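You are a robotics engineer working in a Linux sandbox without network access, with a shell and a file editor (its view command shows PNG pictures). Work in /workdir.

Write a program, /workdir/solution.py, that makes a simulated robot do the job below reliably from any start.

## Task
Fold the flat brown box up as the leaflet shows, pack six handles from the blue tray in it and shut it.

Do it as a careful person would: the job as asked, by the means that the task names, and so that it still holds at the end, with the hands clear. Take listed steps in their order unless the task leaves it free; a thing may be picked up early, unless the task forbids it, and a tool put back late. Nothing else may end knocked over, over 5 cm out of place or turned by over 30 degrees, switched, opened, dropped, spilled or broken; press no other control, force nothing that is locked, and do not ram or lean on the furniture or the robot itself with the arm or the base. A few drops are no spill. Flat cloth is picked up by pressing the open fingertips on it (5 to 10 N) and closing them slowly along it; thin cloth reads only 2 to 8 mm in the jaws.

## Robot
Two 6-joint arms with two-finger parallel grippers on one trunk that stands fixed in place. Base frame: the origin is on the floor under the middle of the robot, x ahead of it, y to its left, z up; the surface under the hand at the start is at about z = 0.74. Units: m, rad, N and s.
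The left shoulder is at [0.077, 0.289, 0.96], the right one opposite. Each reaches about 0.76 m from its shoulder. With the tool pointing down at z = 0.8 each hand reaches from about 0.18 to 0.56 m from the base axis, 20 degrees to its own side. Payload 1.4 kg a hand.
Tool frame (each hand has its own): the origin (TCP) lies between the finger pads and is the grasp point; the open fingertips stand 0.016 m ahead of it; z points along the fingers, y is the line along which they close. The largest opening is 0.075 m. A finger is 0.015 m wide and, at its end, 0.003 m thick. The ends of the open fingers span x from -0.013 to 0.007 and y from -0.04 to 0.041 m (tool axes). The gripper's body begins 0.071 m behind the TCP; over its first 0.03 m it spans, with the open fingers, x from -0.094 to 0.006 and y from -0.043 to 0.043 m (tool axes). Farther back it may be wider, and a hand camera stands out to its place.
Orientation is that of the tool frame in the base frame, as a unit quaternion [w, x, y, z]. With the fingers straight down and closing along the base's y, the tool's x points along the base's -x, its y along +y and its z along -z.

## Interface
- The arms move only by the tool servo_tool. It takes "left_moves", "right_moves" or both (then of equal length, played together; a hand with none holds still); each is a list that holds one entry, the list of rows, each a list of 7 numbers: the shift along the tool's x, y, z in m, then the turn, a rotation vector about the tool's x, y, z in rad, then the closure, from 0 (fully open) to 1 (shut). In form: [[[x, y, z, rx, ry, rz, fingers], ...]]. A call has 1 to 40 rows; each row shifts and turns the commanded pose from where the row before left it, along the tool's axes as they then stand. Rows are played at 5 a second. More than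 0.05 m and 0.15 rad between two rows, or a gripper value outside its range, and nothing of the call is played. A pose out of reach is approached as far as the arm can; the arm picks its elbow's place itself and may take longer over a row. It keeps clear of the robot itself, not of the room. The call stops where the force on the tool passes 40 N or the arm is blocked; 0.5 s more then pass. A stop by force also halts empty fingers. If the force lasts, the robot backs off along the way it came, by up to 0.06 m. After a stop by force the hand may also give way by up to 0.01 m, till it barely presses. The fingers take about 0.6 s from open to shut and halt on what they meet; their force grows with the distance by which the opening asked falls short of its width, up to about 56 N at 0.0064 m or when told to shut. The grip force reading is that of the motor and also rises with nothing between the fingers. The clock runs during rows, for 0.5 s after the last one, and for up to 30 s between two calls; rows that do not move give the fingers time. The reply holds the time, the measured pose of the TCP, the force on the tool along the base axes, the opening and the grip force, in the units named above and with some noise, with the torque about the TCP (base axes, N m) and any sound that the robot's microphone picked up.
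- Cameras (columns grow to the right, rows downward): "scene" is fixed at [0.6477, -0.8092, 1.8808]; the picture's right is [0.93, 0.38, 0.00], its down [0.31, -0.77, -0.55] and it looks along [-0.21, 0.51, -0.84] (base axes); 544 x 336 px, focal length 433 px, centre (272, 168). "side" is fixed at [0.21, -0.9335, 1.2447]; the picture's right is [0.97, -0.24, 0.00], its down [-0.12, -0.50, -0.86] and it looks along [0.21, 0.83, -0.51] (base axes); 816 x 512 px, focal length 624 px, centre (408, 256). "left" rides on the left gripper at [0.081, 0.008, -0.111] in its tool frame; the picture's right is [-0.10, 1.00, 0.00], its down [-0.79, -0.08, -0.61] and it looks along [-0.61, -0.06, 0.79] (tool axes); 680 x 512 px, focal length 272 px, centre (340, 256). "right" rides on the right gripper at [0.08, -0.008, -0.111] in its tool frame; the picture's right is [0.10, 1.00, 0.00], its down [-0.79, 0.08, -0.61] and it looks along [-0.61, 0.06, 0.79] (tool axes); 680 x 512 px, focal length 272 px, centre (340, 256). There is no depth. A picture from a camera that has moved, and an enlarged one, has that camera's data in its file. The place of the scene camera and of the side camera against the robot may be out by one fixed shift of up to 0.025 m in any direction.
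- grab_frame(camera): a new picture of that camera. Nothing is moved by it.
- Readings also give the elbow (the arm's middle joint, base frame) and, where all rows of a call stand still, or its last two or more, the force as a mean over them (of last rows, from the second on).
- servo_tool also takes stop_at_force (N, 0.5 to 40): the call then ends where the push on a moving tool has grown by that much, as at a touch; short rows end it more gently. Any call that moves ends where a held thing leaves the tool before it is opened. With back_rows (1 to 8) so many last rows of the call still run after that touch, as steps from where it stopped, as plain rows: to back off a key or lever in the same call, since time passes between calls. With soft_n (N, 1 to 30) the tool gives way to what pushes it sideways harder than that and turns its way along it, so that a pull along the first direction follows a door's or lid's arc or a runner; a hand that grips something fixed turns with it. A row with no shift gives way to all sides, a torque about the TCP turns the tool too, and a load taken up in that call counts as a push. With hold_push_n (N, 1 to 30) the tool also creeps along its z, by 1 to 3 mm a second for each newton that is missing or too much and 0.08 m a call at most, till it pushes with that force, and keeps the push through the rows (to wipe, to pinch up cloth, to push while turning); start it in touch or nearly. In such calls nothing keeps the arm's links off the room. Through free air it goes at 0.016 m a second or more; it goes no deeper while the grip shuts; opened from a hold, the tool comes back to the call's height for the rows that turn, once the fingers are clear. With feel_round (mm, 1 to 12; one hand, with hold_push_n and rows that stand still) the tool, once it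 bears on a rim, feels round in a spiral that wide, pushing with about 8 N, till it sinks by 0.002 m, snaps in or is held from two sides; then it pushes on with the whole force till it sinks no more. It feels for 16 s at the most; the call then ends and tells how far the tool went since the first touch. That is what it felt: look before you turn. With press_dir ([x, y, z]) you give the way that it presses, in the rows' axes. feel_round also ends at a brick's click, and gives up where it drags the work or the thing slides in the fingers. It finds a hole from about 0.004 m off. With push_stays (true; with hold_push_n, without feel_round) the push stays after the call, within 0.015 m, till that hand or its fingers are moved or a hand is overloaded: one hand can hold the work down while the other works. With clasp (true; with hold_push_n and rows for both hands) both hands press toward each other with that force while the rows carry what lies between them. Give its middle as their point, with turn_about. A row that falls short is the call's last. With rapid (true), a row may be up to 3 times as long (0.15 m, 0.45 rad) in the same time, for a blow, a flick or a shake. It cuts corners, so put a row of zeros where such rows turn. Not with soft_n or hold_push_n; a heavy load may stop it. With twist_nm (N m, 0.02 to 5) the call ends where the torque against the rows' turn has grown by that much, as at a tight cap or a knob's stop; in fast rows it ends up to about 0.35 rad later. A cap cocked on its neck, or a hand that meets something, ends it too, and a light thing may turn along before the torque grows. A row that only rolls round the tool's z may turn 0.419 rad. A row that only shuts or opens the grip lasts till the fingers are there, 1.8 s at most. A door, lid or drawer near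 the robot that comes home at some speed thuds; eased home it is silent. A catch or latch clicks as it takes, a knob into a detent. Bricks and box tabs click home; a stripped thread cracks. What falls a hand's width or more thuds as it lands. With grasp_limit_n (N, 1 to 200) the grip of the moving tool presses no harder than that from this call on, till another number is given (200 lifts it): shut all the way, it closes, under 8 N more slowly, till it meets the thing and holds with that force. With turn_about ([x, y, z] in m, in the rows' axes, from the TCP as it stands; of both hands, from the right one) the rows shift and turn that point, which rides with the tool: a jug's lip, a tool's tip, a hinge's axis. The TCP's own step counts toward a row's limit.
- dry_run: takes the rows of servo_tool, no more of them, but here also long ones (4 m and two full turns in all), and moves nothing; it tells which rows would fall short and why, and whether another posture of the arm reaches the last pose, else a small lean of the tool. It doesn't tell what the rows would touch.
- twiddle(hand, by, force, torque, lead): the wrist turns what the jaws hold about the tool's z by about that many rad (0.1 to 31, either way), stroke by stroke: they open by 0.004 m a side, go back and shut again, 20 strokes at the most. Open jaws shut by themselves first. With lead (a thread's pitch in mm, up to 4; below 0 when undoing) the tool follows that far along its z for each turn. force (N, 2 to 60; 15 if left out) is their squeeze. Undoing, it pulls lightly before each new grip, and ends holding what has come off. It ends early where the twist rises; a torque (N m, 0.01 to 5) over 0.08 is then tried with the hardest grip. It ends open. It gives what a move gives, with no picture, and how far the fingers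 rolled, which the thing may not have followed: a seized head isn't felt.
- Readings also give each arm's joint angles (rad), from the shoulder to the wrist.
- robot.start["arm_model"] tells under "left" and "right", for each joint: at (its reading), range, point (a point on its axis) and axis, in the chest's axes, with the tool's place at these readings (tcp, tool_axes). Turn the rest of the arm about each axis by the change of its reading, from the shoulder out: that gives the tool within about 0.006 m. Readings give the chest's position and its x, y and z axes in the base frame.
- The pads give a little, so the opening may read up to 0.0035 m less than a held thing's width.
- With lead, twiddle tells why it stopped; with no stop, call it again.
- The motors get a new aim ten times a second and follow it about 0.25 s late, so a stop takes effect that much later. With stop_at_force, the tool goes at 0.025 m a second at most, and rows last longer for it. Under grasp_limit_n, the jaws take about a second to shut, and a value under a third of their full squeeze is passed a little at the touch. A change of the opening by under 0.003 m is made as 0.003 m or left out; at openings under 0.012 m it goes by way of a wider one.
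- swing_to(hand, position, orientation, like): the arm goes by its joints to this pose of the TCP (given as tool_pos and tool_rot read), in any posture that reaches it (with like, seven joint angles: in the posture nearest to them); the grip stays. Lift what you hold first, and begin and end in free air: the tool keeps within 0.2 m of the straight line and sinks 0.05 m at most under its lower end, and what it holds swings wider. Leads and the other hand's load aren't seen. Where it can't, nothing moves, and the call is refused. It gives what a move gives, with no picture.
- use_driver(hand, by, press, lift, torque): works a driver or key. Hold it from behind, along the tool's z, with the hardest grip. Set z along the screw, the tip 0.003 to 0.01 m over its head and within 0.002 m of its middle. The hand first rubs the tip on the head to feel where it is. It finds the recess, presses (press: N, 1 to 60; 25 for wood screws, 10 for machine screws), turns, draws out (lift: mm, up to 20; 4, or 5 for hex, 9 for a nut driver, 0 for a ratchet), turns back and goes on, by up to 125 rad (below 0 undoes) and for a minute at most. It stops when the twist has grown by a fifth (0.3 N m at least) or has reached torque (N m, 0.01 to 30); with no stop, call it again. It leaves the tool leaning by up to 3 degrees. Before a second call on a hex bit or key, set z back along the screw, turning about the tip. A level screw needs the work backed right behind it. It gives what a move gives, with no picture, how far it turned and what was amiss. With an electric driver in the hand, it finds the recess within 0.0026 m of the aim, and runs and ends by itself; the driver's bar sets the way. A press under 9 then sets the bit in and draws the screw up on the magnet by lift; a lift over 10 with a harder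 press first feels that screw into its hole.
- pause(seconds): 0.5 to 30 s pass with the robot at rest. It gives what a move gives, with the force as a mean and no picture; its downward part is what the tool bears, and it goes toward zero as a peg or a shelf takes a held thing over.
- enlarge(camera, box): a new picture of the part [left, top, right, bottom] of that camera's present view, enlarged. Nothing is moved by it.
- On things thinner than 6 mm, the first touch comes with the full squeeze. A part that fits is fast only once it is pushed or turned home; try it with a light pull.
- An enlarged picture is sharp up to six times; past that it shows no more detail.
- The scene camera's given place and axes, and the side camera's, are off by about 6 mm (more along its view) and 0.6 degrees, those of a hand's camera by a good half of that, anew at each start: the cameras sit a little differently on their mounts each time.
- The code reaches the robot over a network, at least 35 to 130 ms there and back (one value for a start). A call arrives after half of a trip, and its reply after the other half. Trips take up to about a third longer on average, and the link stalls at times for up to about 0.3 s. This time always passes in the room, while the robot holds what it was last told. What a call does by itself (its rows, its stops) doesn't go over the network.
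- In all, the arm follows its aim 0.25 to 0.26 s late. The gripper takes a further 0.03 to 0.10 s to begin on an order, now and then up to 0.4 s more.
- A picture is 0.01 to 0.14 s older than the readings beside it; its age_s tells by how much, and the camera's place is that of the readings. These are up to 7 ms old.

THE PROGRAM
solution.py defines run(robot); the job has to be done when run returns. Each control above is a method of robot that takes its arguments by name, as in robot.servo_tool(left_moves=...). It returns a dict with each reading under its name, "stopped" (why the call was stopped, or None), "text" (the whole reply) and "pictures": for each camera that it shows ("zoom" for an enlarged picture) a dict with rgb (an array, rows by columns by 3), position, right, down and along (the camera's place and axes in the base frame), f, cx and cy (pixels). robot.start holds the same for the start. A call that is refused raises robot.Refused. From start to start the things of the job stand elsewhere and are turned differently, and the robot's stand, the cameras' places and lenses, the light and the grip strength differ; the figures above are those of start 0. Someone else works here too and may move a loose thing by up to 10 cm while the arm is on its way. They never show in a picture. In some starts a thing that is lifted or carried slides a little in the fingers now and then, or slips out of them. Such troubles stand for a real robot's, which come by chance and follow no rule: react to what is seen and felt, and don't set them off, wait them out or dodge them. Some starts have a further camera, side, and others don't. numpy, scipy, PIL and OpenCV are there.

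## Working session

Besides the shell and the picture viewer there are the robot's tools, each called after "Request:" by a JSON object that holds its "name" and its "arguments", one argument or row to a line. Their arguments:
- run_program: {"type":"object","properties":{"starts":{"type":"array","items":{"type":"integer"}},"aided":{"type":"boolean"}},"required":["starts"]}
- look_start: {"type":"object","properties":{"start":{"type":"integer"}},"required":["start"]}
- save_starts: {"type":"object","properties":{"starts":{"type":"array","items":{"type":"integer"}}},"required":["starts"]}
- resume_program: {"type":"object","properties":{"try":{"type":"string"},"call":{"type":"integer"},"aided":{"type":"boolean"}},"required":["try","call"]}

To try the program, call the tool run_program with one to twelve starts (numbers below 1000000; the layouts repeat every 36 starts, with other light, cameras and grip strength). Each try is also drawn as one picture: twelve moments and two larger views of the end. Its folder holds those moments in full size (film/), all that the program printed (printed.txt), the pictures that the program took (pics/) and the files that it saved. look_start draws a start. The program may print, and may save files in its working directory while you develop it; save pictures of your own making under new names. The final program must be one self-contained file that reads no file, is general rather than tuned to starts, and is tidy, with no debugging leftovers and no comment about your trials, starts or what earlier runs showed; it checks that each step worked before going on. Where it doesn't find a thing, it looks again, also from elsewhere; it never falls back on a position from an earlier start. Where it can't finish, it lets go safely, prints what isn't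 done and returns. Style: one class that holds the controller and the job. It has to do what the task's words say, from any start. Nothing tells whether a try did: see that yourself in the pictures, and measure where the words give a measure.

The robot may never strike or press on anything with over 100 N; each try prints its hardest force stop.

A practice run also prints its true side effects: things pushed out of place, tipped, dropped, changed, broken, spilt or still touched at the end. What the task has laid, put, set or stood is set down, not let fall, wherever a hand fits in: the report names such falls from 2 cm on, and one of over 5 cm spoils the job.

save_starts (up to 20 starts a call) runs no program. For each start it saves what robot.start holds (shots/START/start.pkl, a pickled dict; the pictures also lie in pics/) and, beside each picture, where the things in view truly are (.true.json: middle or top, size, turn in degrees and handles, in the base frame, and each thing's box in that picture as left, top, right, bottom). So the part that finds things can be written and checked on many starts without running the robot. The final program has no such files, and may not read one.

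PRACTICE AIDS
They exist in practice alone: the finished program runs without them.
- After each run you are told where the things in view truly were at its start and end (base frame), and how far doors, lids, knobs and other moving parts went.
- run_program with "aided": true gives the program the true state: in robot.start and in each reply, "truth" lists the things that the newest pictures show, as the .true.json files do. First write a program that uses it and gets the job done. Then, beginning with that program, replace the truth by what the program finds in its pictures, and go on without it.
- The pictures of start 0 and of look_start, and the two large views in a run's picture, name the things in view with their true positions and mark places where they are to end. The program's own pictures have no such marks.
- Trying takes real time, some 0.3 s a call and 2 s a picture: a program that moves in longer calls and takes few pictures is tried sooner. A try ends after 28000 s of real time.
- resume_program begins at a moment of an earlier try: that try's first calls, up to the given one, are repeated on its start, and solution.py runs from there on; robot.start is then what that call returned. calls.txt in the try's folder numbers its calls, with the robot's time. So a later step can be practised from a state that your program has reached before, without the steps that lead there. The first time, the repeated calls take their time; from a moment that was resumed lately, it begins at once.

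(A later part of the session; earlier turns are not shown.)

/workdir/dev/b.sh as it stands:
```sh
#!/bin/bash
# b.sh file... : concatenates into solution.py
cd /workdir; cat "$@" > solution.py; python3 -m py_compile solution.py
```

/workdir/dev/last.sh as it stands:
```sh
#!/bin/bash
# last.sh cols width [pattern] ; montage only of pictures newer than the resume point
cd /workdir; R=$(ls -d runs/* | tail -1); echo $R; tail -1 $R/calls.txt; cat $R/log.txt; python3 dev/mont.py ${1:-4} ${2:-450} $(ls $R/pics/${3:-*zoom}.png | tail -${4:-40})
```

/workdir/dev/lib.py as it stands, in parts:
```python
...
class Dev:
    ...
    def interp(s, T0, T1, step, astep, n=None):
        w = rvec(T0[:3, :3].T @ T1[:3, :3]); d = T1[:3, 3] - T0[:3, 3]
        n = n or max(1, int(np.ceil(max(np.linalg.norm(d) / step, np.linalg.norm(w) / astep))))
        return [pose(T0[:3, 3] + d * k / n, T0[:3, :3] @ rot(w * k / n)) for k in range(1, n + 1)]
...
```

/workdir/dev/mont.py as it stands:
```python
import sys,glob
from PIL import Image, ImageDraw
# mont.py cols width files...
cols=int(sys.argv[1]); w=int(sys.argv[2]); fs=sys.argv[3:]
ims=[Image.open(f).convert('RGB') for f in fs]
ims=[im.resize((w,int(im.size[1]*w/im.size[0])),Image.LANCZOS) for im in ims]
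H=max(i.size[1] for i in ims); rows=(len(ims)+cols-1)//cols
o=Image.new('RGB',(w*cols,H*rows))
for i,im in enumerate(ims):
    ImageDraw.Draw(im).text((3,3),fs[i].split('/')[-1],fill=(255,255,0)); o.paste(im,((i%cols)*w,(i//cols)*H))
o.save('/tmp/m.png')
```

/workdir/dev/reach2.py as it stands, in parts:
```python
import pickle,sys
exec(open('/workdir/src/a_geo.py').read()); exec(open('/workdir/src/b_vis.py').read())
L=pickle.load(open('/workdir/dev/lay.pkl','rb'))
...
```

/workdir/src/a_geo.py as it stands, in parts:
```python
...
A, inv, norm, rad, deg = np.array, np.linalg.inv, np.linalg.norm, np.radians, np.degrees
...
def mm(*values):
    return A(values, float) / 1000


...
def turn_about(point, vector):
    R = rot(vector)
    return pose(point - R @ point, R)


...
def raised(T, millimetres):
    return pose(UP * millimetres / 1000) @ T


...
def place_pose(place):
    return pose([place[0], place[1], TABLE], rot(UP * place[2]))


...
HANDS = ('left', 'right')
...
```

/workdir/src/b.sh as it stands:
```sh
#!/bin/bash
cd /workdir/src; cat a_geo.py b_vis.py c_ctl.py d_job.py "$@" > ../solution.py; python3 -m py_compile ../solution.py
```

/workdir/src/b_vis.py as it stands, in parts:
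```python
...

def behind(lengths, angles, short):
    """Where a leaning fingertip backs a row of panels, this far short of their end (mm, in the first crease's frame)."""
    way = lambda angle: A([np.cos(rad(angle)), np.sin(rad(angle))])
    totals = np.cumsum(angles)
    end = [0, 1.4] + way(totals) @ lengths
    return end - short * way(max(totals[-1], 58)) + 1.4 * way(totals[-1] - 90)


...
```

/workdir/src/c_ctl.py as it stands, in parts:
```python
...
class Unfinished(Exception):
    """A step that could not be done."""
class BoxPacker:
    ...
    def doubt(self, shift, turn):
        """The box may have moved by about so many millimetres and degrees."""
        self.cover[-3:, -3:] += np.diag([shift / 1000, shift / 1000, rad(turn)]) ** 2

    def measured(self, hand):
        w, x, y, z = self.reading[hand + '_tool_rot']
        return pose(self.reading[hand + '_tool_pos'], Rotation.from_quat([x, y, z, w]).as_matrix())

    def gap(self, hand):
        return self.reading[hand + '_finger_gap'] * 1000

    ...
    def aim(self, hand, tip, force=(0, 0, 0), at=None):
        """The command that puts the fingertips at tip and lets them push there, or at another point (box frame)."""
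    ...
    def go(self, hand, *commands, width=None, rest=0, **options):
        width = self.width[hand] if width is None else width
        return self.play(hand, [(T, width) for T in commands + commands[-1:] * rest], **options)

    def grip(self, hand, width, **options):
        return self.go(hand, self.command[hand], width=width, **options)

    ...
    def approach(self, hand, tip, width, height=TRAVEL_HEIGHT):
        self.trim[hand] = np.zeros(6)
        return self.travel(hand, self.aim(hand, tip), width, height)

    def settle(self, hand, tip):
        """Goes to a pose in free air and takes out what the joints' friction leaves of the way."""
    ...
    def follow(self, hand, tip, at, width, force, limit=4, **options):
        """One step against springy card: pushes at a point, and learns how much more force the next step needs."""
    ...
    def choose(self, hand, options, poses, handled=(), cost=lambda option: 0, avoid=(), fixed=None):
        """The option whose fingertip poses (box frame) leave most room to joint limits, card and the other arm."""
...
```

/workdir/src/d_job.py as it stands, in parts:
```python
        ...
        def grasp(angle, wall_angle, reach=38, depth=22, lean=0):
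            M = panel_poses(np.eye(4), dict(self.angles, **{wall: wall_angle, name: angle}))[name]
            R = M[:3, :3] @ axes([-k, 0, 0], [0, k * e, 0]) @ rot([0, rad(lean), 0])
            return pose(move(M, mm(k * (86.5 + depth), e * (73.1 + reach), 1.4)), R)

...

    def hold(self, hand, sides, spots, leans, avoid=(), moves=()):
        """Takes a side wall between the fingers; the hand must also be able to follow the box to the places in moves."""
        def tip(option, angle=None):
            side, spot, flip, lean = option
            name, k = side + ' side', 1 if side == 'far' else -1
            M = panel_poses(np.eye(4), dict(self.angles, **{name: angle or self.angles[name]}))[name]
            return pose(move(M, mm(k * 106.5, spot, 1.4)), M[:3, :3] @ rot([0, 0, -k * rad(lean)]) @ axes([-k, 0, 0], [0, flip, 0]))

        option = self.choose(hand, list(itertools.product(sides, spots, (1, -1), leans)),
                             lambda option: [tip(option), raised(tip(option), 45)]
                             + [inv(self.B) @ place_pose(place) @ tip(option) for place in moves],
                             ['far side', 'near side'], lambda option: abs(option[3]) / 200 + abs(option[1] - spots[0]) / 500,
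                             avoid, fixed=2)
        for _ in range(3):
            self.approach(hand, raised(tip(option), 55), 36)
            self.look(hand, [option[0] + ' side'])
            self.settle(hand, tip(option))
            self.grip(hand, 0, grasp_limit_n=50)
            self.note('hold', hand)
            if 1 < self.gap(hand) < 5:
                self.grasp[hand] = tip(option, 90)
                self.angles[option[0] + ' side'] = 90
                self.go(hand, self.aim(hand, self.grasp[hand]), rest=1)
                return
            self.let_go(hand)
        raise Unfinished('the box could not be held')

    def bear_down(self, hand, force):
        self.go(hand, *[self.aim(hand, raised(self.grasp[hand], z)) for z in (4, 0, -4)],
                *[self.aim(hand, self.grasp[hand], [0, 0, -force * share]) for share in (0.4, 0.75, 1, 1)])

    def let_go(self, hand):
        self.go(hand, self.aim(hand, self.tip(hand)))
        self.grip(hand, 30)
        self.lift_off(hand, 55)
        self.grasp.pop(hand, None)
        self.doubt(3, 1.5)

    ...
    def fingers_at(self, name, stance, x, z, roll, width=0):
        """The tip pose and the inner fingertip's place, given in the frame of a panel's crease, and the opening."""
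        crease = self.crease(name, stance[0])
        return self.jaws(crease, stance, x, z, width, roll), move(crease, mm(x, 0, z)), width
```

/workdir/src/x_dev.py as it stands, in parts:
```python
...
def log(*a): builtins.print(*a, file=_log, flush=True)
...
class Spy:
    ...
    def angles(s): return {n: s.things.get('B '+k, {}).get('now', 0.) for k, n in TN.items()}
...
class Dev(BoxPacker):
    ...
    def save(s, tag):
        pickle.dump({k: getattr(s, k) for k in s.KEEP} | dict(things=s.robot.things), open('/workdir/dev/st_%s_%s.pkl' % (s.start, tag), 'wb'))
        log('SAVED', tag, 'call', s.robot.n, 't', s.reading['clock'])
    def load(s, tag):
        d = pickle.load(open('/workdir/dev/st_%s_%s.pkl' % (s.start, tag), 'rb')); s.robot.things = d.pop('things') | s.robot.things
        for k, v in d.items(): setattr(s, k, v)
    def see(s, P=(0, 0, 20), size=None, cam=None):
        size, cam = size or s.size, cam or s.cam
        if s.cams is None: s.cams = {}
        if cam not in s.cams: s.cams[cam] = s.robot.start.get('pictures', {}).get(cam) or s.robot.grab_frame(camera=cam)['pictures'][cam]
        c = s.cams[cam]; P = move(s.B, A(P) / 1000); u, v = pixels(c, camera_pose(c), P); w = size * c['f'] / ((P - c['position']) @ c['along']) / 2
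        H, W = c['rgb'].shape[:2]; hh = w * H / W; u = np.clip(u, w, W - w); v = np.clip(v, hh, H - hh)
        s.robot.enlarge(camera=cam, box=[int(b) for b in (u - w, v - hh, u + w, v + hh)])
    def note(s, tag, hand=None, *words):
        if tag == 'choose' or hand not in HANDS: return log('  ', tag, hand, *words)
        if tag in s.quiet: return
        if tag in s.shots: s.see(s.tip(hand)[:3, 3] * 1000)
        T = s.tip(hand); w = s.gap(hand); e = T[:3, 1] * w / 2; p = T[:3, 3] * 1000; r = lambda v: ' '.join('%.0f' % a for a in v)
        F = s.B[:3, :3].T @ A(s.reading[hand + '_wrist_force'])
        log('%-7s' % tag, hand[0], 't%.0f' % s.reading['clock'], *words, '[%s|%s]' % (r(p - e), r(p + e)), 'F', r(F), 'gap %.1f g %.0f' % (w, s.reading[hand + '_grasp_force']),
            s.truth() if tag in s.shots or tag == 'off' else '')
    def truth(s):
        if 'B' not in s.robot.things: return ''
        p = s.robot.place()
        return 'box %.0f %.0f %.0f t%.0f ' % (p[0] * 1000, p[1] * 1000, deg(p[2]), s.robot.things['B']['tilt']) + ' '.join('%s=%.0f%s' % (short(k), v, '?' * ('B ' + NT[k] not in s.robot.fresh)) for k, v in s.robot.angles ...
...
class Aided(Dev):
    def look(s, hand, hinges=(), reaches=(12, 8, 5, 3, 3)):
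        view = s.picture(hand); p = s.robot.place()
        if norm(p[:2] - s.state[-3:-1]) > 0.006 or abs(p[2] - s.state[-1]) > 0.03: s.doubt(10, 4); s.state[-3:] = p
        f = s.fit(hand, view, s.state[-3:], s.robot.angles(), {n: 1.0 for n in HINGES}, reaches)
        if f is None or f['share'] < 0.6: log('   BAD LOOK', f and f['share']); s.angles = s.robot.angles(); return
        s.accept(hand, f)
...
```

Request:
{"name": "resume_program", "arguments": {
  "try": "045_start5",
  "call": 472,
  "aided": true
}}

```text
start 5: the program ran to its end; ended at 910 s after 60 calls; force stops 0; side effects: flat box lid is still touched; flat box right side is still touched; picture: runs/049_start5/film.png
truly, at the start (base frame, m): flat brown box middle [0.43, -0.17, 0.741], turned 180.0 degrees; handle middle [0.514, 0.126, 0.757], turned -80.0 degrees; flat brown box inside top [0.43, -0.172, 0.743], turned 180.0 degrees; handle middle [0.333, 0.162, 0.757], turned -74.0 degrees; handle middle [0.499, 0.197, 0.757], turned -70.0 degrees; handle middle [0.416, 0.179, 0.757], turned -81.0 degrees; handle middle [0.431, 0.109, 0.757], turned -73.0 degrees; handle middle [0.348, 0.091, 0.757], turned -84.0 degrees; flat brown box right front ear middle [0.32, -0.067, 0.741], turned to -0.0 degrees (shut 90.0, open 0.0); flat brown box right side middle [0.319, -0.17, 0.741], turned to 0.0 degrees (shut 90.0, open 0.0); flat brown box front wall middle [0.43, -0.069, 0.741], turned to -0.0 degrees (shut 90.0, open 0.0); flat brown box wall top middle [0.43, -0.042, 0.741], turned to -0.0 degrees (shut 90.0, open 0.0); flat brown box inner wall middle [0.43, -0.015, 0.741], turned to 0.0 degrees (shut 90.0, open 0.0); flat brown box right back ear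 middle [0.319, -0.27, 0.741], turned to 0.0 degrees (shut 90.0, open 0.0); flat brown box back wall middle [0.43, -0.271, 0.741], turned to -0.0 degrees (shut 90.0, open 0.0); flat brown box left front ear middle [0.541, -0.068, 0.741], turned to -0.0 degrees (shut 90.0, open 0.0)
truly, at the end (base frame, m): flat brown box middle [0.402, -0.108, 0.741], turned 177.0 degrees; handle middle [0.514, 0.126, 0.757], turned -80.0 degrees; flat brown box inside top [0.402, -0.11, 0.743], turned 177.0 degrees; handle middle [0.333, 0.162, 0.757], turned -74.0 degrees; handle middle [0.499, 0.197, 0.757], turned -70.0 degrees; handle middle [0.416, 0.179, 0.757], turned -81.0 degrees; handle middle [0.431, 0.109, 0.757], turned -73.0 degrees; handle middle [0.348, 0.091, 0.757], turned -84.0 degrees; flat brown box lid flap middle [0.399, -0.16, 0.89], turned to 89.5 degrees (shut 90.0, open 0.0); flat brown box right front ear middle [0.349, -0.032, 0.765], turned to 89.6 degrees (shut 90.0, open 0.0); flat brown box right side middle [0.316, -0.103, 0.766], turned to 91.6 degrees (shut 90.0, open 0.0); flat brown box lid middle [0.396, -0.203, 0.829], turned to 84.7 degrees (shut 90.0, open 0.0); flat brown box inner wall middle [0.406, -0.039, 0.766], turned to 92.9 degrees (shut 90.0, open 0.0); flat brown box front wall middle [0.406, -0.032, 0.766], turned to 89.4 degrees (shut 90.0, open 0.0); flat brown box wall top middle [0.406, -0.035, 0.79], turned to 86.2 degrees (shut 90.0, open 0.0); flat brown box left lid wing middle [0.483, -0.191, 0.826], turned to 76.7 degrees (shut 90.0, open 0.0)
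truly, parts that move: flat brown box right front ear turns from 90 (shut) to 0 (open) degrees: -0 at the start, -0 to 89.6 on the way, 89.6 at the end; flat brown box right side turns from 90 (shut) to 0 (open) degrees: 0 at the start, 0 to 91.6 on the way, 91.6 at the end; flat brown box front wall turns from 90 (shut) to 0 (open) degrees: -0 at the start, -0 to 90.5 on the way, 89.4 at the end; flat brown box wall top turns from 90 (shut) to 0 (open) degrees: -0 at the start, -0 to 86.2 on the way, 86.2 at the end; flat brown box inner wall turns from 90 (shut) to 0 (open) degrees: 0 at the start, 0 to 98.6 on the way, 92.9 at the end; flat brown box right back ear turns from 90 (shut) to 0 (open) degrees: 0 at the start, 0 to 154.2 on the way, 90.7 at the end; flat brown box back wall turns from 90 (shut) to 0 (open) degrees: -0 at the start, -0.2 to 0.1 on the way, -0 at the end; flat brown box left front ear turns from 90 (shut) to 0 (open) degrees: -0 at the start, -0 to -0 on the way, -0 at the end
```

```bash
cd /workdir; bash dev/last.sh 4 400 '*zoom' 8 | cut -c1-150
```

```text
runs/049_start5
532 910.1 s enlarge
   choose left ('far', 40, -1, -20) room 0.01 free -6
hold    l t842 [90 32 33|88 32 33] F -4 1 7 gap 2.0 g 56 
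   choose right -12 room 0.76 free 33
pinch   r t852 near back ear [-50 -79 24|-49 -77 24] F -1 -1 1 gap 2.4 g 34 
over    r t862 near back ear [-70 -39 22|-72 -38 22] F 3 -2 17 gap 2.4 g 36 
off     r t867 near back ear [-51 -87 81|-52 -61 81] F 0 -1 -0 gap 25.2 g 0 box 401 -128 -9 t0 flap=90? fbe=90 nbe=91 fw=77? nw=84?
   NOTE 496 left hand out of reach, approached as far as the arm can: row 1 (row 1: joint 6 at its end (1 is at the shoulder); short by 0.0 m and 0.05
   choose left ('near', 30, 1, -25) room 0.92 free 15
hold    l t892 [-90 32 11|-88 32 11] F -0 0 0 gap 2.0 g 56 
SAVED under call 513 t 899.8
follow  r t901 [ 0.  -0.2  1.5] [ 0. -1.  2.] [-0 -252 29|-0 -252 29] F 1 -1 -2 gap 0.0 g 26 
8 8 box 394 -122 -8 t0 back=9? lid=7 flap=90 fbe=90? nbe=91? fw=77 nw=84?
follow  r t902 [0.1 0.9 0.9] [-0.  4.  0.] [0 -241 59|0 -241 59] F 1 -2 -0 gap 0.0 g 27 
16 12 box 394 -122 -8 t0 back=14? lid=12 flap=90 fbe=90? nbe=91? fw=77 nw=84?
follow  r t903 [-0.1  2.1 -0.3] [-3.  4. -2.] [3 -213 91|3 -213 91] F 1 -3 0 gap 0.0 g 27 
26 16 box 394 -121 -8 t0 back=15? lid=30 flap=90 fbe=90? nbe=91? fw=77 nw=84?
follow  r t904 [-0.2  2.3 -0.6] [-1.  1. -1.] [1 -174 114|1 -174 114] F 1 -1 0 gap 0.0 g 26 
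38 18 box 394 -121 -8 t0 back=13? lid=51 flap=90 fbe=90? nbe=91? fw=77 nw=84?
follow  r t906 [-0.3  2.3 -0.6] [-1.  1.  0.] [1 -147 129|1 -147 129] F 1 -1 -0 gap 0.0 g 26 
50 18 box 395 -121 -8 t0 back=20? lid=58 flap=90 fbe=90? nbe=91? fw=77 nw=84?
follow  r t907 [-0.3  2.2 -0.8] [-0. -0. -1.] [0 -118 142|0 -118 142] F 1 -2 -1 gap 0.0 g 26 
62 18 box 395 -121 -8 t0 back=26? lid=66 flap=90 fbe=90? nbe=91? fw=77 nw=84?
follow  r t908 [-0.4  1.7 -0.9] [-2. -1. -1.] [2 -87 148|2 -87 148] F 1 -1 -0 gap 0.0 g 26 
74 18 box 395 -121 -8 t0 back=24? lid=81 flap=90 fbe=90? nbe=91? fw=77 nw=84?
follow  r t909 [-0.5  4.2 -2.1] [-4. 10.  1.] [4 -73 145|4 -73 145] F 1 -5 2 gap 0.0 g 26 
84 18 box 397 -118 -6 t0 back=25? lid=85 flap=90 fbe=90? nbe=91? fw=77 nw=84?
follow  r t910 [-0.4  4.4 -2.3] [-9. 16. -1.] [9 -60 144|9 -60 144] F 5 -13 4 gap 0.0 g 27 
90 20 box 402 -108 -3 t0 back=26? lid=85 flap=90 fbe=90? nbe=91? fw=77 nw=84?
SAVED lidup call 532 t 910.0
```

View /tmp/m.png

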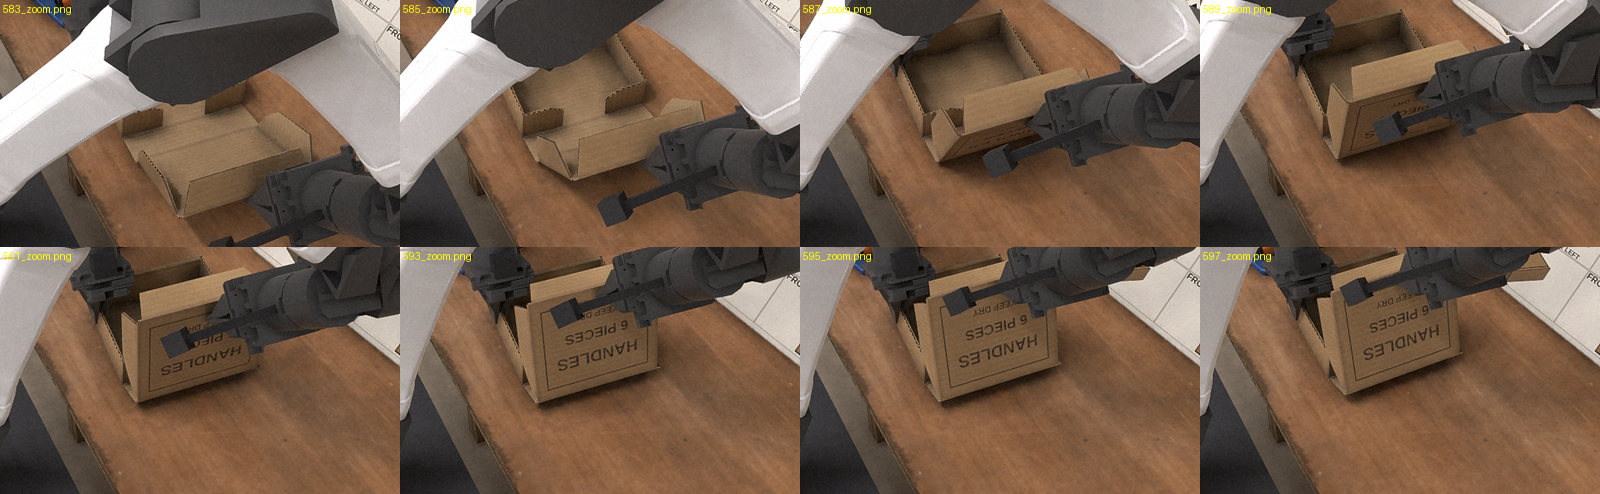

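```bash
cd /workdir; python3 - <<'E'
s=open('src/b_vis.py').read()
s=s.replace("def behind(lengths, angles, short):","def behind(lengths, angles, short, roll):").replace("way(max(totals[-1], 58))","way(max(totals[-1], 100 + roll))")
open('src/b_vis.py','w').write(s)
E
cat > src/e3.py <<'E'
LID=(48.2,143.7)
def push(d,hand,stance,lengths,angles,short,roll,N,limit=3):
    t=rad(max(sum(angles),0 if len(lengths)>1 else 45))
    return d.follow(hand,*d.fingers_at('back',stance,*behind(lengths,angles,short,roll),roll), N*A([0,np.sin(t),np.cos(t)]),limit)
@guard
def run(robot):
    d = Aided(robot); d.load('under'); d.robot.n=513
    d.cam='scene'; d.mute=('front','rim','inner','far side','near side','far front ear','near front ear','far back ear','near back ear')
    stance = (0,-1,0)
    def show(*a): d.see((0,-100,60),0.45); log(*a,d.truth())
    for b,l,short,roll in ((8,8,18,-42),(14,14,22,-44),(16,26,30,-48),(16,38,45,-52),(16,44,70,-55)):
        push(d,'right',stance,LID,(b,l),short,roll,1.0,3)
    show('A')
    for x,z in ((85,45),(65,22),(50,9),(38,7)):
        d.follow('right',*d.fingers_at('back',stance,x,z,-55),A([0,0.8,0.5]),2)
    show('under')
    for b in (22,32,44,56,68,80,90,90):
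        push(d,'right',stance,LID[:1],(b,),13,np.interp(b,[30,70],[-55,-42]),np.interp(b,[22,44],[2.5,5]),4); show(b)
    d.save('lidup')
E
src/b.sh x_dev.py e3.py
```

```text
(no output)
```

Request:
{"name": "resume_program", "arguments": {
  "try": "049_start5",
  "call": 513,
  "aided": true
}}

```text
start 5: the program ran to its end; ended at 919 s after 28 calls; force stops 0; side effects: flat box back is still touched; flat box right side is still touched; flat box lid is still touched; picture: runs/050_start5/film.png
truly, at the start (base frame, m): flat brown box middle [0.43, -0.17, 0.741], turned 180.0 degrees; handle middle [0.514, 0.126, 0.757], turned -80.0 degrees; flat brown box inside top [0.43, -0.172, 0.743], turned 180.0 degrees; handle middle [0.333, 0.162, 0.757], turned -74.0 degrees; handle middle [0.499, 0.197, 0.757], turned -70.0 degrees; handle middle [0.416, 0.179, 0.757], turned -81.0 degrees; handle middle [0.431, 0.109, 0.757], turned -73.0 degrees; handle middle [0.348, 0.091, 0.757], turned -84.0 degrees; flat brown box right front ear middle [0.32, -0.067, 0.741], turned to -0.0 degrees (shut 90.0, open 0.0); flat brown box right side middle [0.319, -0.17, 0.741], turned to 0.0 degrees (shut 90.0, open 0.0); flat brown box front wall middle [0.43, -0.069, 0.741], turned to -0.0 degrees (shut 90.0, open 0.0); flat brown box wall top middle [0.43, -0.042, 0.741], turned to -0.0 degrees (shut 90.0, open 0.0); flat brown box inner wall middle [0.43, -0.015, 0.741], turned to 0.0 degrees (shut 90.0, open 0.0); flat brown box right back ear middle [0.319, -0.27, 0.741], turned to 0.0 degrees (shut 90.0, open 0.0); flat brown box back wall middle [0.43, -0.271, 0.741], turned to -0.0 degrees (shut 90.0, open 0.0); flat brown box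 left front ear middle [0.541, -0.068, 0.741], turned to -0.0 degrees (shut 90.0, open 0.0)
truly, at the end (base frame, m): flat brown box middle [0.399, -0.091, 0.741], turned 177.0 degrees; handle middle [0.514, 0.126, 0.757], turned -80.0 degrees; flat brown box inside top [0.399, -0.093, 0.743], turned 177.0 degrees; handle middle [0.333, 0.162, 0.757], turned -74.0 degrees; handle middle [0.499, 0.197, 0.757], turned -70.0 degrees; handle middle [0.416, 0.179, 0.757], turned -81.0 degrees; handle middle [0.431, 0.109, 0.757], turned -73.0 degrees; handle middle [0.348, 0.091, 0.757], turned -84.0 degrees; flat brown box back wall middle [0.394, -0.183, 0.76], turned to 50.3 degrees (shut 90.0, open 0.0); flat brown box right side middle [0.313, -0.087, 0.766], turned to 91.6 degrees (shut 90.0, open 0.0); flat brown box lid middle [0.393, -0.214, 0.848], turned to 27.5 degrees (shut 90.0, open 0.0); flat brown box right back ear middle [0.337, -0.161, 0.765], turned to 90.7 degrees (shut 90.0, open 0.0); flat brown box left back ear middle [0.454, -0.168, 0.765], turned to 89.7 degrees (shut 90.0, open 0.0); flat brown box inner wall middle [0.403, -0.022, 0.766], turned to 92.9 degrees (shut 90.0, open 0.0); flat brown box front wall middle [0.403, -0.015, 0.766], turned to 89.4 degrees (shut 90.0, open 0.0); flat brown box wall top middle [0.403, -0.018, 0.79], turned to 86.2 degrees (shut 90.0, open 0.0)
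truly, parts that move: flat brown box right front ear turns from 90 (shut) to 0 (open) degrees: -0 at the start, -0 to -0 on the way, -0 at the end; flat brown box right side turns from 90 (shut) to 0 (open) degrees: 0 at the start, 0 to 91.6 on the way, 91.6 at the end; flat brown box front wall turns from 90 (shut) to 0 (open) degrees: -0 at the start, -0 to 90.5 on the way, 89.4 at the end; flat brown box wall top turns from 90 (shut) to 0 (open) degrees: -0 at the start, -0 to 86.2 on the way, 86.2 at the end; flat brown box inner wall turns from 90 (shut) to 0 (open) degrees: 0 at the start, 0 to 98.6 on the way, 92.9 at the end; flat brown box right back ear turns from 90 (shut) to 0 (open) degrees: 0 at the start, 0 to 154.2 on the way, 90.7 at the end; flat brown box back wall turns from 90 (shut) to 0 (open) degrees: -0 at the start, -0.2 to 50.3 on the way, 50.3 at the end; flat brown box left front ear turns from 90 (shut) to 0 (open) degrees: -0 at the start, -0 to -0 on the way, -0 at the end
```

```bash
cd /workdir; bash dev/last.sh 5 380 '*zoom' 10 | cut -c1-150
```

```text
runs/050_start5
541 918.6 s enlarge
follow  r t901 [ 0.  -0.1  1.4] [ 1. -1.  1.] [-1 -252 30|-1 -252 30] F 0 -0 -1 gap 0.0 g 26 
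follow  r t902 [0.1 0.5 1.4] [0. 2. 2.] [-0 -241 59|-0 -241 59] F -0 -2 -1 gap 0.0 g 27 
follow  r t903 [-0.   1.8  0.2] [-2.  4. -2.] [2 -216 88|2 -216 88] F 1 -3 -0 gap 0.0 g 27 
follow  r t904 [-0.1  2.  -0.1] [-1.  1. -1.] [1 -183 94|1 -183 94] F 1 -2 0 gap 0.0 g 26 
follow  r t905 [-0.1  2.9 -0.8] [-2.  3. -2.] [2 -164 79|2 -164 79] F 1 -2 -0 gap 0.0 g 27 
A box 394 -121 -8 t0 back=16? lid=41 flap=89 fw=77 nw=84
follow  r t906 [-0.1  2.2 -0.9] [-1. -1. -6.] [1 -161 51|1 -161 51] F 0 -3 3 gap 0.0 g 26 
follow  r t907 [ 0.   2.2 -0.9] [ -8.  13. -23.] [8 -154 45|8 -154 45] F -2 -13 12 gap 0.0 g 26 
follow  r t908 [-0.1  2.2 -0.9] [-19.  14. -35.] [19 -141 44|19 -141 44] F -2 -16 15 gap 0.0 g 26 
follow  r t909 [-0.1  2.2 -0.9] [-24.  17. -37.] [24 -131 44|24 -131 44] F 3 -18 16 gap 0.0 g 26 
under box 399 -93 -3 t0 lid=51 flap=93 fw=77 nw=84?
follow  r t910 [-0.2  4.6 -1. ] [-25.  18. -35.] [25 -130 44|25 -130 44] F 1 -19 14 gap 0.0 g 26 
22 box 399 -93 -3 t0 lid=51 flap=93 fw=77 nw=84?
follow  r t912 [-1.   3.9 -1.1] [ -9.  -8. -14.] [9 -101 31|9 -101 31] F 0 -4 2 gap 0.0 g 26 
32 box 399 -91 -3 t0 back=13 lid=51 flap=93? fw=77? nw=84?
follow  r t913 [-1.2  3.5  0.9] [-3. -3. -1.] [3 -100 25|3 -100 25] F -2 -2 -0 gap 0.0 g 27 
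44 box 399 -91 -3 t0 back=15 lid=47 flap=93? fw=77? nw=84?
follow  r t914 [-1.2  4.   0.9] [-3.  0.  1.] [3 -98 29|3 -98 29] F 2 -5 -1 gap 0.0 g 26 
56 box 399 -91 -3 t0 back=19 lid=48 flap=93? fw=77? nw=84?
follow  r t915 [-1.1  5.4  0.1] [-2.  4.  1.] [2 -95 32|2 -95 32] F 2 -7 -0 gap 0.0 g 27 
68 box 399 -91 -3 t0 back=23 lid=49 flap=93? fw=77? nw=84?
follow  r t916 [-1.1  5.9 -0.5] [-2.  2.  1.] [2 -86 35|2 -86 35] F 4 -7 -1 gap 0.0 g 27 
80 box 399 -91 -3 t0 back=38 lid=34 flap=93? fw=77? nw=84?
follow  r t917 [-0.9  5.7 -0.7] [-1.  1.  1.] [1 -79 35|1 -79 35] F 0 -6 2 gap 0.0 g 26 
90 box 399 -91 -3 t0 back=48 lid=28 flap=93? fw=77? nw=84?
follow  r t918 [-0.8  5.3 -0.4] [-0. -1.  0.] [0 -77 37|0 -77 37] F 2 -5 1 gap 0.0 g 26 
90 box 399 -91 -3 t0 back=50 lid=28 flap=93? fw=77? nw=84?
SAVED lidup call 541 t 918.4
```

View /tmp/m.png

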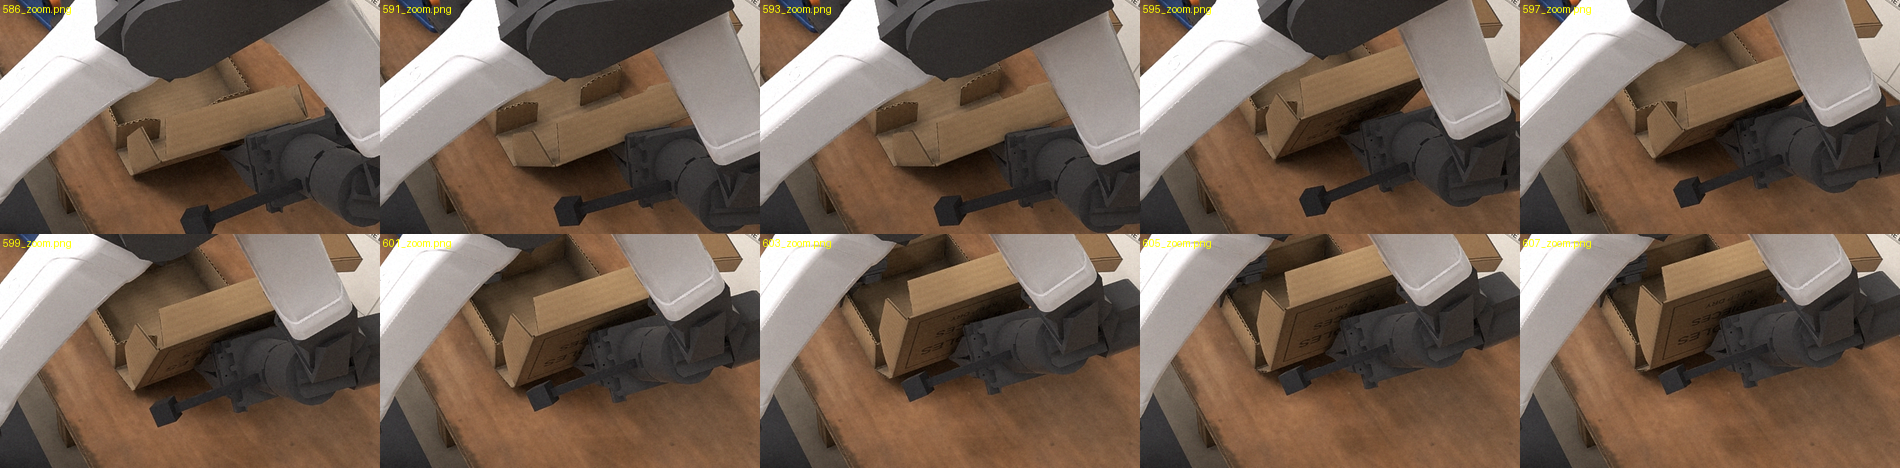

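```bash
cd /workdir; sed -n '494,503p' runs/049_start5/calls.txt | tr '\n' ';'; python3 - <<'E'
s=open('src/d_job.py').read()
a=s.index("    def hold(self"); b=s.index("    def bear_down")
s=s[:a]+'''    def hold(self, hand, walls, spots, leans, avoid=(), moves=()):
        """Takes a wall between the fingers; the hand must also be able to follow the box to the places in moves."""
        def tip(option):
            angle, middle = self.angles[option[0]], -3.4 if option[0] == 'front' else 0
            return self.fingers_at(option[0], option[1:], middle + 21 * np.cos(rad(angle)), 21, angle - 90)[0]

        option = self.choose(hand, list(itertools.product(walls, spots, (1, -1), leans)),
                             lambda option: [tip(option), raised(tip(option), 45)]
                             + [inv(self.B) @ place_pose(place) @ tip(option) for place in moves],
                             walls + (('rim', 'inner', 'far front ear', 'near front ear') if 'front' in walls else ()),
                             lambda option: abs(option[3]) / 200 + abs(option[1] - spots[0]) / 500, avoid, fixed=2)
        for _ in range(3):
            self.approach(hand, raised(tip(option), 55), 36)
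            self.look(hand, [option[0]])
            self.settle(hand, tip(option))
            self.grip(hand, 0, grasp_limit_n=50)
            self.note('hold', hand)
            if 1 < self.gap(hand) < 12:
                self.angles[option[0]] = 90
                self.grasp[hand] = tip(option)
                self.go(hand, self.aim(hand, self.grasp[hand]), rest=1)
                return
            self.let_go(hand)
        raise Unfinished('the box could not be held')

'''+s[b:]
s=s.replace('''    def bear_down(self, hand, force):
        self.go(hand, *[self.aim(hand, raised(self.grasp[hand], z)) for z in (4, 0, -4)],
                *[self.aim(hand, self.grasp[hand], [0, 0, -force * share]) for share in (0.4, 0.75, 1, 1)])
''','''    def bear_down(self, hand, force, against=0):
        """Presses the held box on the table, and braces it against a force along v."""
        self.go(hand, *[self.aim(hand, raised(self.grasp[hand], z)) for z in (4, 0, -4)],
                *[self.aim(hand, self.grasp[hand], A([0, -against, -force]) * share) for share in (0.4, 0.75, 1, 1)])
''')
open('src/d_job.py','w').write(s)
E
cat > src/e3.py <<'E'
LID=(48.2,143.7)
def push(d,hand,stance,lengths,angles,short,roll,N,limit=3):
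    t=rad(sum(angles))
    return d.follow(hand,*d.fingers_at('back',stance,*behind(lengths,angles,short,roll),roll), N*A([0,np.sin(t),np.cos(t)]),limit)
@guard
def run(robot):
    d = Aided(robot); d.load('under'); d.robot.n=499; d.grasp={}; d.command={h:d.measured(h) for h in HANDS}; d.width=dict(left=75,right=0)
    d.cam='scene'; d.mute=('front','rim','inner','far side','near side','far front ear','near front ear','far back ear','near back ear')
    stance = (0,-1,0)
    def show(*a): d.see((0,-60,60),0.45); log(*a,d.truth())
    d.doubt(10,3); d.look('right')
    d.hold('left',('front',),(0,),(0,-12,12))
    G=d.grasp['left']
    d.settle('right', d.fingers_at('back',stance,207,8,-42)[0])
    d.go('left', d.aim('left', raised(turn_about(mm(0,78,0),[-rad(7),0,0])@G,1)), rest=1); show('tilt')
    d.go('right', *[d.aim('right', d.fingers_at('back',stance,x,7,-42)[0]) for x in (190,176)])
    d.bear_down('left',18,2)
    d.extra=np.zeros(3)
    for b,l,short,roll in ((8,8,18,-42),(14,14,22,-46),(16,26,28,-52),(16,40,34,-58),(16,54,42,-62),(14,56,65,-62)):
        push(d,'right',stance,LID,(b,l),short,roll,1.0,3)
    show('A')
    for b,l,short,N in ((12,58,85,1.8),(12,58,105,2.5),(14,54,126,3)):
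        push(d,'right',stance,LID,(b,l),short,-62,N,3)
    show('down')
    for x,z,roll,fx,fz in ((47,34,-60,4,2),(40,38,-58,5,2),(31,41,-54,5.5,1.5),(21,42,-50,6,1),(11,42,-46,6,0.5),(2,42,-42,6,0),(2,42,-42,6,0)):
        d.follow('right',*d.fingers_at('back',stance,x,z,roll),A([0,fx,fz]),4); show(x)
    d.save('lidup')
    d.go('right',*[d.aim('right',d.fingers_at('back',stance,x,z,-45)[0]) for x,z in ((20,42),(50,45),(90,60),(130,90))]); show('off')
    d.let_go('left'); show('free')
    d.save('lidfree')
E
src/b.sh x_dev.py e3.py
```

```text
494 867.5 s grab_frame;495 868.5 s servo_tool;496 870.0 s servo_tool;497 871.5 s servo_tool;498 876.3 s servo_tool;499 879.9 s servo_tool;500 880.1 s grab_frame;501 886.5 s servo_tool;502 886.6 s grab_frame;503 888.0 s servo_tool;
```

Request:
{"name": "resume_program", "arguments": {
  "try": "049_start5",
  "call": 499,
  "aided": true
}}

```text
start 5: the program ran to its end; ended at 919 s after 45 calls; force stops 0; side effects: none; picture: runs/051_start5/film.png
truly, at the start (base frame, m): flat brown box middle [0.43, -0.17, 0.741], turned 180.0 degrees; handle middle [0.514, 0.126, 0.757], turned -80.0 degrees; flat brown box inside top [0.43, -0.172, 0.743], turned 180.0 degrees; handle middle [0.333, 0.162, 0.757], turned -74.0 degrees; handle middle [0.499, 0.197, 0.757], turned -70.0 degrees; handle middle [0.416, 0.179, 0.757], turned -81.0 degrees; handle middle [0.431, 0.109, 0.757], turned -73.0 degrees; handle middle [0.348, 0.091, 0.757], turned -84.0 degrees; flat brown box right front ear middle [0.32, -0.067, 0.741], turned to -0.0 degrees (shut 90.0, open 0.0); flat brown box right side middle [0.319, -0.17, 0.741], turned to 0.0 degrees (shut 90.0, open 0.0); flat brown box front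 wall middle [0.43, -0.069, 0.741], turned to -0.0 degrees (shut 90.0, open 0.0); flat brown box wall top middle [0.43, -0.042, 0.741], turned to -0.0 degrees (shut 90.0, open 0.0); flat brown box inner wall middle [0.43, -0.015, 0.741], turned to 0.0 degrees (shut 90.0, open 0.0); flat brown box right back ear middle [0.319, -0.27, 0.741], turned to 0.0 degrees (shut 90.0, open 0.0); flat brown box back wall middle [0.43, -0.271, 0.741], turned to -0.0 degrees (shut 90.0, open 0.0); flat brown box left front ear middle [0.541, -0.068, 0.741], turned to -0.0 degrees (shut 90.0, open 0.0)
truly, at the end (base frame, m): flat brown box middle [0.4, -0.115, 0.741], turned 173.0 degrees; handle middle [0.514, 0.126, 0.757], turned -80.0 degrees; flat brown box inside top [0.4, -0.117, 0.743], turned 173.0 degrees; handle middle [0.333, 0.162, 0.757], turned -74.0 degrees; handle middle [0.499, 0.197, 0.757], turned -70.0 degrees; handle middle [0.416, 0.179, 0.757], turned -81.0 degrees; handle middle [0.431, 0.109, 0.757], turned -73.0 degrees; handle middle [0.348, 0.091, 0.757], turned -84.0 degrees; flat brown box wall top middle [0.409, -0.043, 0.79], turned to 86.6 degrees (shut 90.0, open 0.0); flat brown box lid flap middle [0.373, -0.318, 0.884], turned to 89.3 degrees (shut 90.0, open 0.0); flat brown box inner wall middle [0.409, -0.046, 0.766], turned to 92.5 degrees (shut 90.0, open 0.0); flat brown box front wall middle [0.41, -0.039, 0.766], turned to 89.4 degrees (shut 90.0, open 0.0); flat brown box lid middle [0.378, -0.281, 0.82], turned to 7.9 degrees (shut 90.0, open 0.0); flat brown box right front ear middle [0.353, -0.035, 0.765], turned to 89.6 degrees (shut 90.0, open 0.0); flat brown box right lid wing middle [0.296, -0.259, 0.835], turned to 83.5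 degrees (shut 90.0, open 0.0); flat brown box left lid wing middle [0.465, -0.282, 0.835], turned to 76.7 degrees (shut 90.0, open 0.0)
truly, parts that move: flat brown box right front ear turns from 90 (shut) to 0 (open) degrees: -0 at the start, -0 to 89.9 on the way, 89.6 at the end; flat brown box right side turns from 90 (shut) to 0 (open) degrees: 0 at the start, 0 to 91.5 on the way, 90.2 at the end; flat brown box front wall turns from 90 (shut) to 0 (open) degrees: -0 at the start, -0 to 90.5 on the way, 89.4 at the end; flat brown box wall top turns from 90 (shut) to 0 (open) degrees: -0 at the start, -0 to 87.3 on the way, 86.6 at the end; flat brown box inner wall turns from 90 (shut) to 0 (open) degrees: 0 at the start, 0 to 98.6 on the way, 92.5 at the end; flat brown box right back ear turns from 90 (shut) to 0 (open) degrees: 0 at the start, 0 to 154.2 on the way, 90.6 at the end; flat brown box back wall turns from 90 (shut) to 0 (open) degrees: -0 at the start, -0.2 to 86.3 on the way, 86.3 at the end; flat brown box left front ear turns from 90 (shut) to 0 (open) degrees: -0 at the start, -0 to -0 on the way, -0 at the end
```

```bash
cd /workdir; bash dev/last.sh 4 420 '*zoom' 12 | cut -c1-150
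```

```text
runs/051_start5
544 919.0 s enlarge
   choose left ('front', 0, 1, -12) room 0.35 free 42
hold    l t888 [-1 70 18|-1 78 18] F -5 4 -0 gap 8.8 g 51 
tilt box 399 -119 -8 t6 flap=90 fw=77? nw=84?
follow  r t897 [0.1 0.  1.2] [ 1. -1.  0.] [-1 -252 31|-1 -252 31] F 1 -1 -1 gap 0.0 g 27 
follow  r t898 [0.2 1.1 0.8] [1. 4. 1.] [-1 -242 60|-1 -242 60] F -1 -2 0 gap 0.0 g 27 
follow  r t899 [0.2 1.8 0.9] [-0.  4.  3.] [0 -215 86|0 -215 86] F 0 -3 -0 gap 0.0 g 26 
follow  r t900 [0.1 1.5 0.8] [-1. -0.  1.] [1 -185 104|1 -185 104] F 0 -2 0 gap 0.0 g 27 
follow  r t901 [0.1 1.5 0.6] [0. 0. 0.] [-0 -159 109|-0 -159 109] F 0 -2 -0 gap 0.0 g 26 
follow  r t902 [-0.1  2.3 -0.1] [-2.  2. -2.] [2 -153 89|2 -153 89] F -0 -2 0 gap 0.0 g 27 
A box 400 -116 -8 t0 back=35? lid=20 flap=89 fw=77 nw=84
follow  r t903 [-0.   3.4 -0.6] [-1.  0. -4.] [1 -145 70|1 -145 70] F 0 -2 -0 gap 0.0 g 26 
follow  r t904 [-0.3  2.7 -0.6] [-1. -5. -6.] [1 -133 53|1 -133 53] F -1 -2 2 gap 0.0 g 26 
follow  r t905 [-0.3  2.  -0.2] [-0. -4. -4.] [0 -127 33|0 -127 33] F -1 -0 0 gap 0.0 g 26 
down box 400 -115 -7 t0 back=31 lid=17 flap=89? fw=77? nw=84?
follow  r t906 [-0.3  2.1  0.7] [ 1. -6. -5.] [-1 -118 39|-1 -118 39] F 1 -2 -1 gap 0.0 g 27 
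47 box 400 -115 -7 t0 back=35 lid=16 flap=89? fw=77? nw=84?
follow  r t907 [-0.3  2.6  1.1] [ 0. -3. -2.] [-0 -113 40|-0 -113 40] F 1 -3 -0 gap 0.0 g 26 
40 box 400 -115 -7 t0 back=39 lid=16 flap=89? fw=77? nw=84?
follow  r t909 [-0.3  3.3  0.8] [-0. -1. -1.] [0 -106 42|0 -106 42] F 1 -3 -2 gap 0.0 g 26 
31 box 400 -115 -7 t0 back=46 lid=13 flap=89? fw=77? nw=84?
follow  r t910 [-0.4  3.9  0.6] [-1. -1. -0.] [1 -96 42|1 -96 42] F 1 -4 0 gap 0.0 g 26 
21 box 400 -115 -7 t0 back=57 lid=9 flap=89? fw=77? nw=84?
follow  r t911 [-0.4  4.1 -0.3] [-1. -3. -3.] [1 -85 45|1 -85 45] F 2 -4 0 gap 0.0 g 26 
11 box 400 -115 -7 t0 back=71 lid=8 flap=89? fw=77? nw=84?
follow  r t912 [-0.3  3.9 -1.4] [-1. -5. -6.] [1 -73 48|1 -73 48] F -2 -3 1 gap 0.0 g 26 
2 box 400 -115 -7 t0 back=86 lid=8 flap=89? fw=77? nw=84?
follow  r t913 [-0.3  3.7 -1.8] [-1. -5. -6.] [1 -73 48|1 -73 48] F 1 -2 2 gap 0.0 g 27 
2 box 400 -115 -7 t0 back=86 lid=8 flap=89? fw=77? nw=84?
SAVED lidup call 538 t 913.2
off box 400 -115 -7 t0 back=36? lid=8 flap=89 fw=77? nw=84
free box 400 -115 -7 t0 back=36? lid=8 flap=89 fw=77 nw=84
SAVED lidfree call 544 t 918.9
```

View /tmp/m.png

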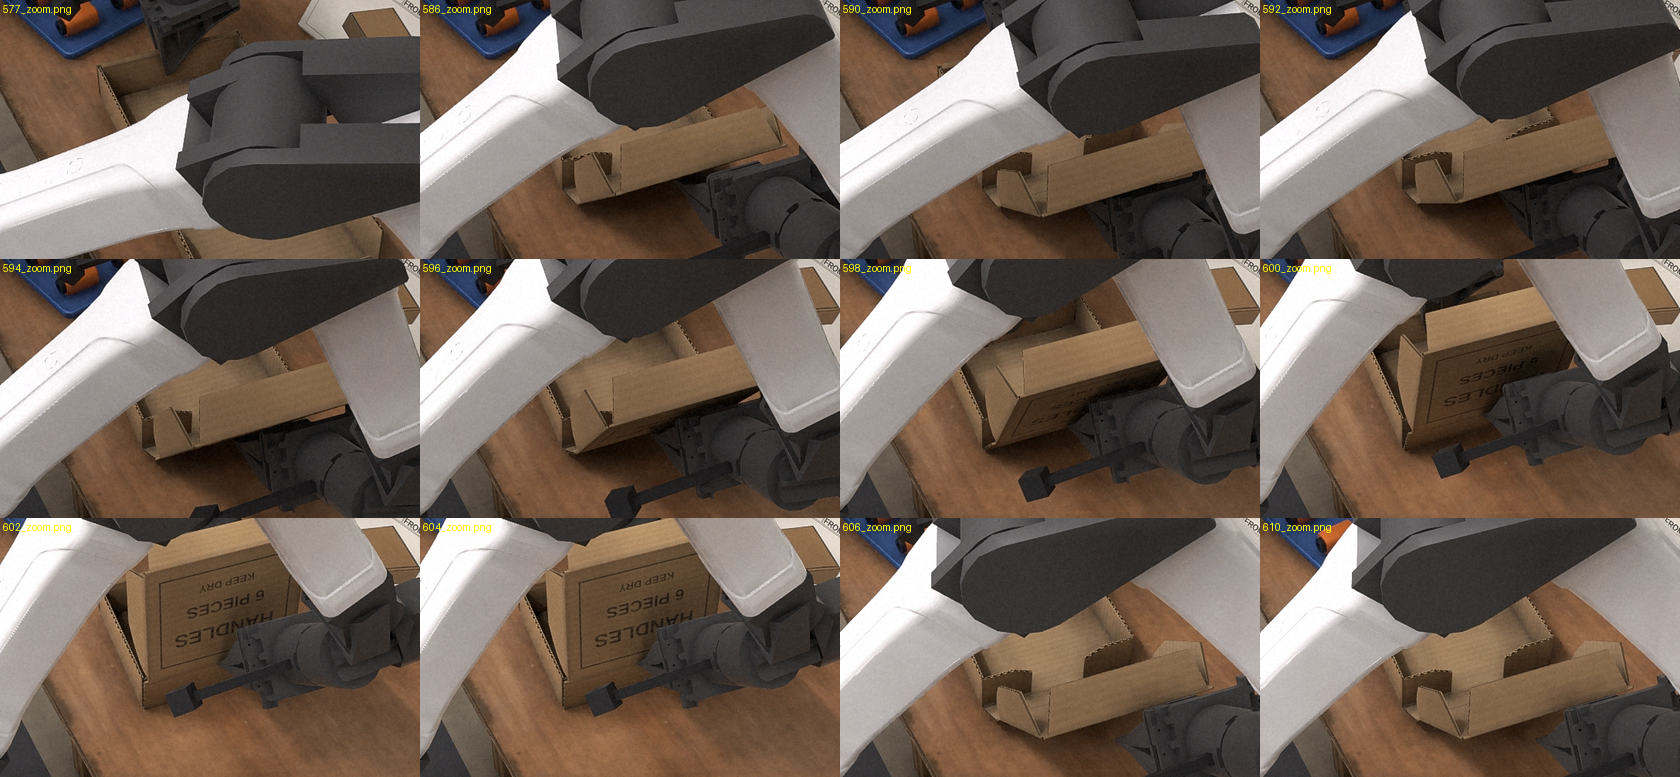

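```bash
cd /workdir; cat > src/e3.py <<'E'
@guard
def run(robot):
    d = Aided(robot); d.load('lidfree'); d.robot.n=544
    d.mute=('front','rim','inner','far side','near side','far front ear','near front ear','far back ear','near back ear')
    stance = (0,-1,0)
    def show(*a):
        d.see((0,0,60),0.32,'side'); d.see((0,0,60),0.32,'scene'); log(*a,d.truth())
    ls=(0,1,0)
    rim=lambda x,z: d.fingers_at('front',ls,x,z,-42)
    d.approach('left', raised(rim(-1,53)[0],45),0); d.look('left'); d.settle('left',rim(-1,59)[0])
    d.go('left',*[d.aim('left',rim(-1,z)[0]) for z in (56,53,50,47)],*[d.aim('left',rim(-1,53)[0],[0,0,-f]) for f in (6,10,14,14)])
    d.note('pinned','left')
    at=lambda b,l,r=42,roll=-50: d.fingers_at('back',stance,*behind((48.2,r),(b,l),0,-100),roll)
    d.go('right',*[d.aim('right',at(b,8,roll=-62)[0]) for b in (15,25,33)],rest=1)
    d.extra=np.zeros(3)
    def push(b,l,N,T=0,roll=-50):
        t=rad(b+l); d.follow('right',*at(b,l,roll=roll),N*A([0,np.sin(t),np.cos(t)])+T*A([0,-np.cos(t),np.sin(t)]),4)
    for b,l,N in ((45,9,0.7),(57,11,1.2),(69,14,1.7),(80,18,2.2),(90,24,2.5),(90,38,3),(90,52,3.2)): push(b,l,N,roll=np.interp(b,[45,80],[-62,-45]))
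    show('52')
    for l in (64,72,78): push(90,l,3.5,0.7,-42); show(l)
    d.save('ajar')
    for l in (84,90): push(90,l,4,1,-42); show(l)
E
src/b.sh x_dev.py e3.py
```

```text
(no output)
```

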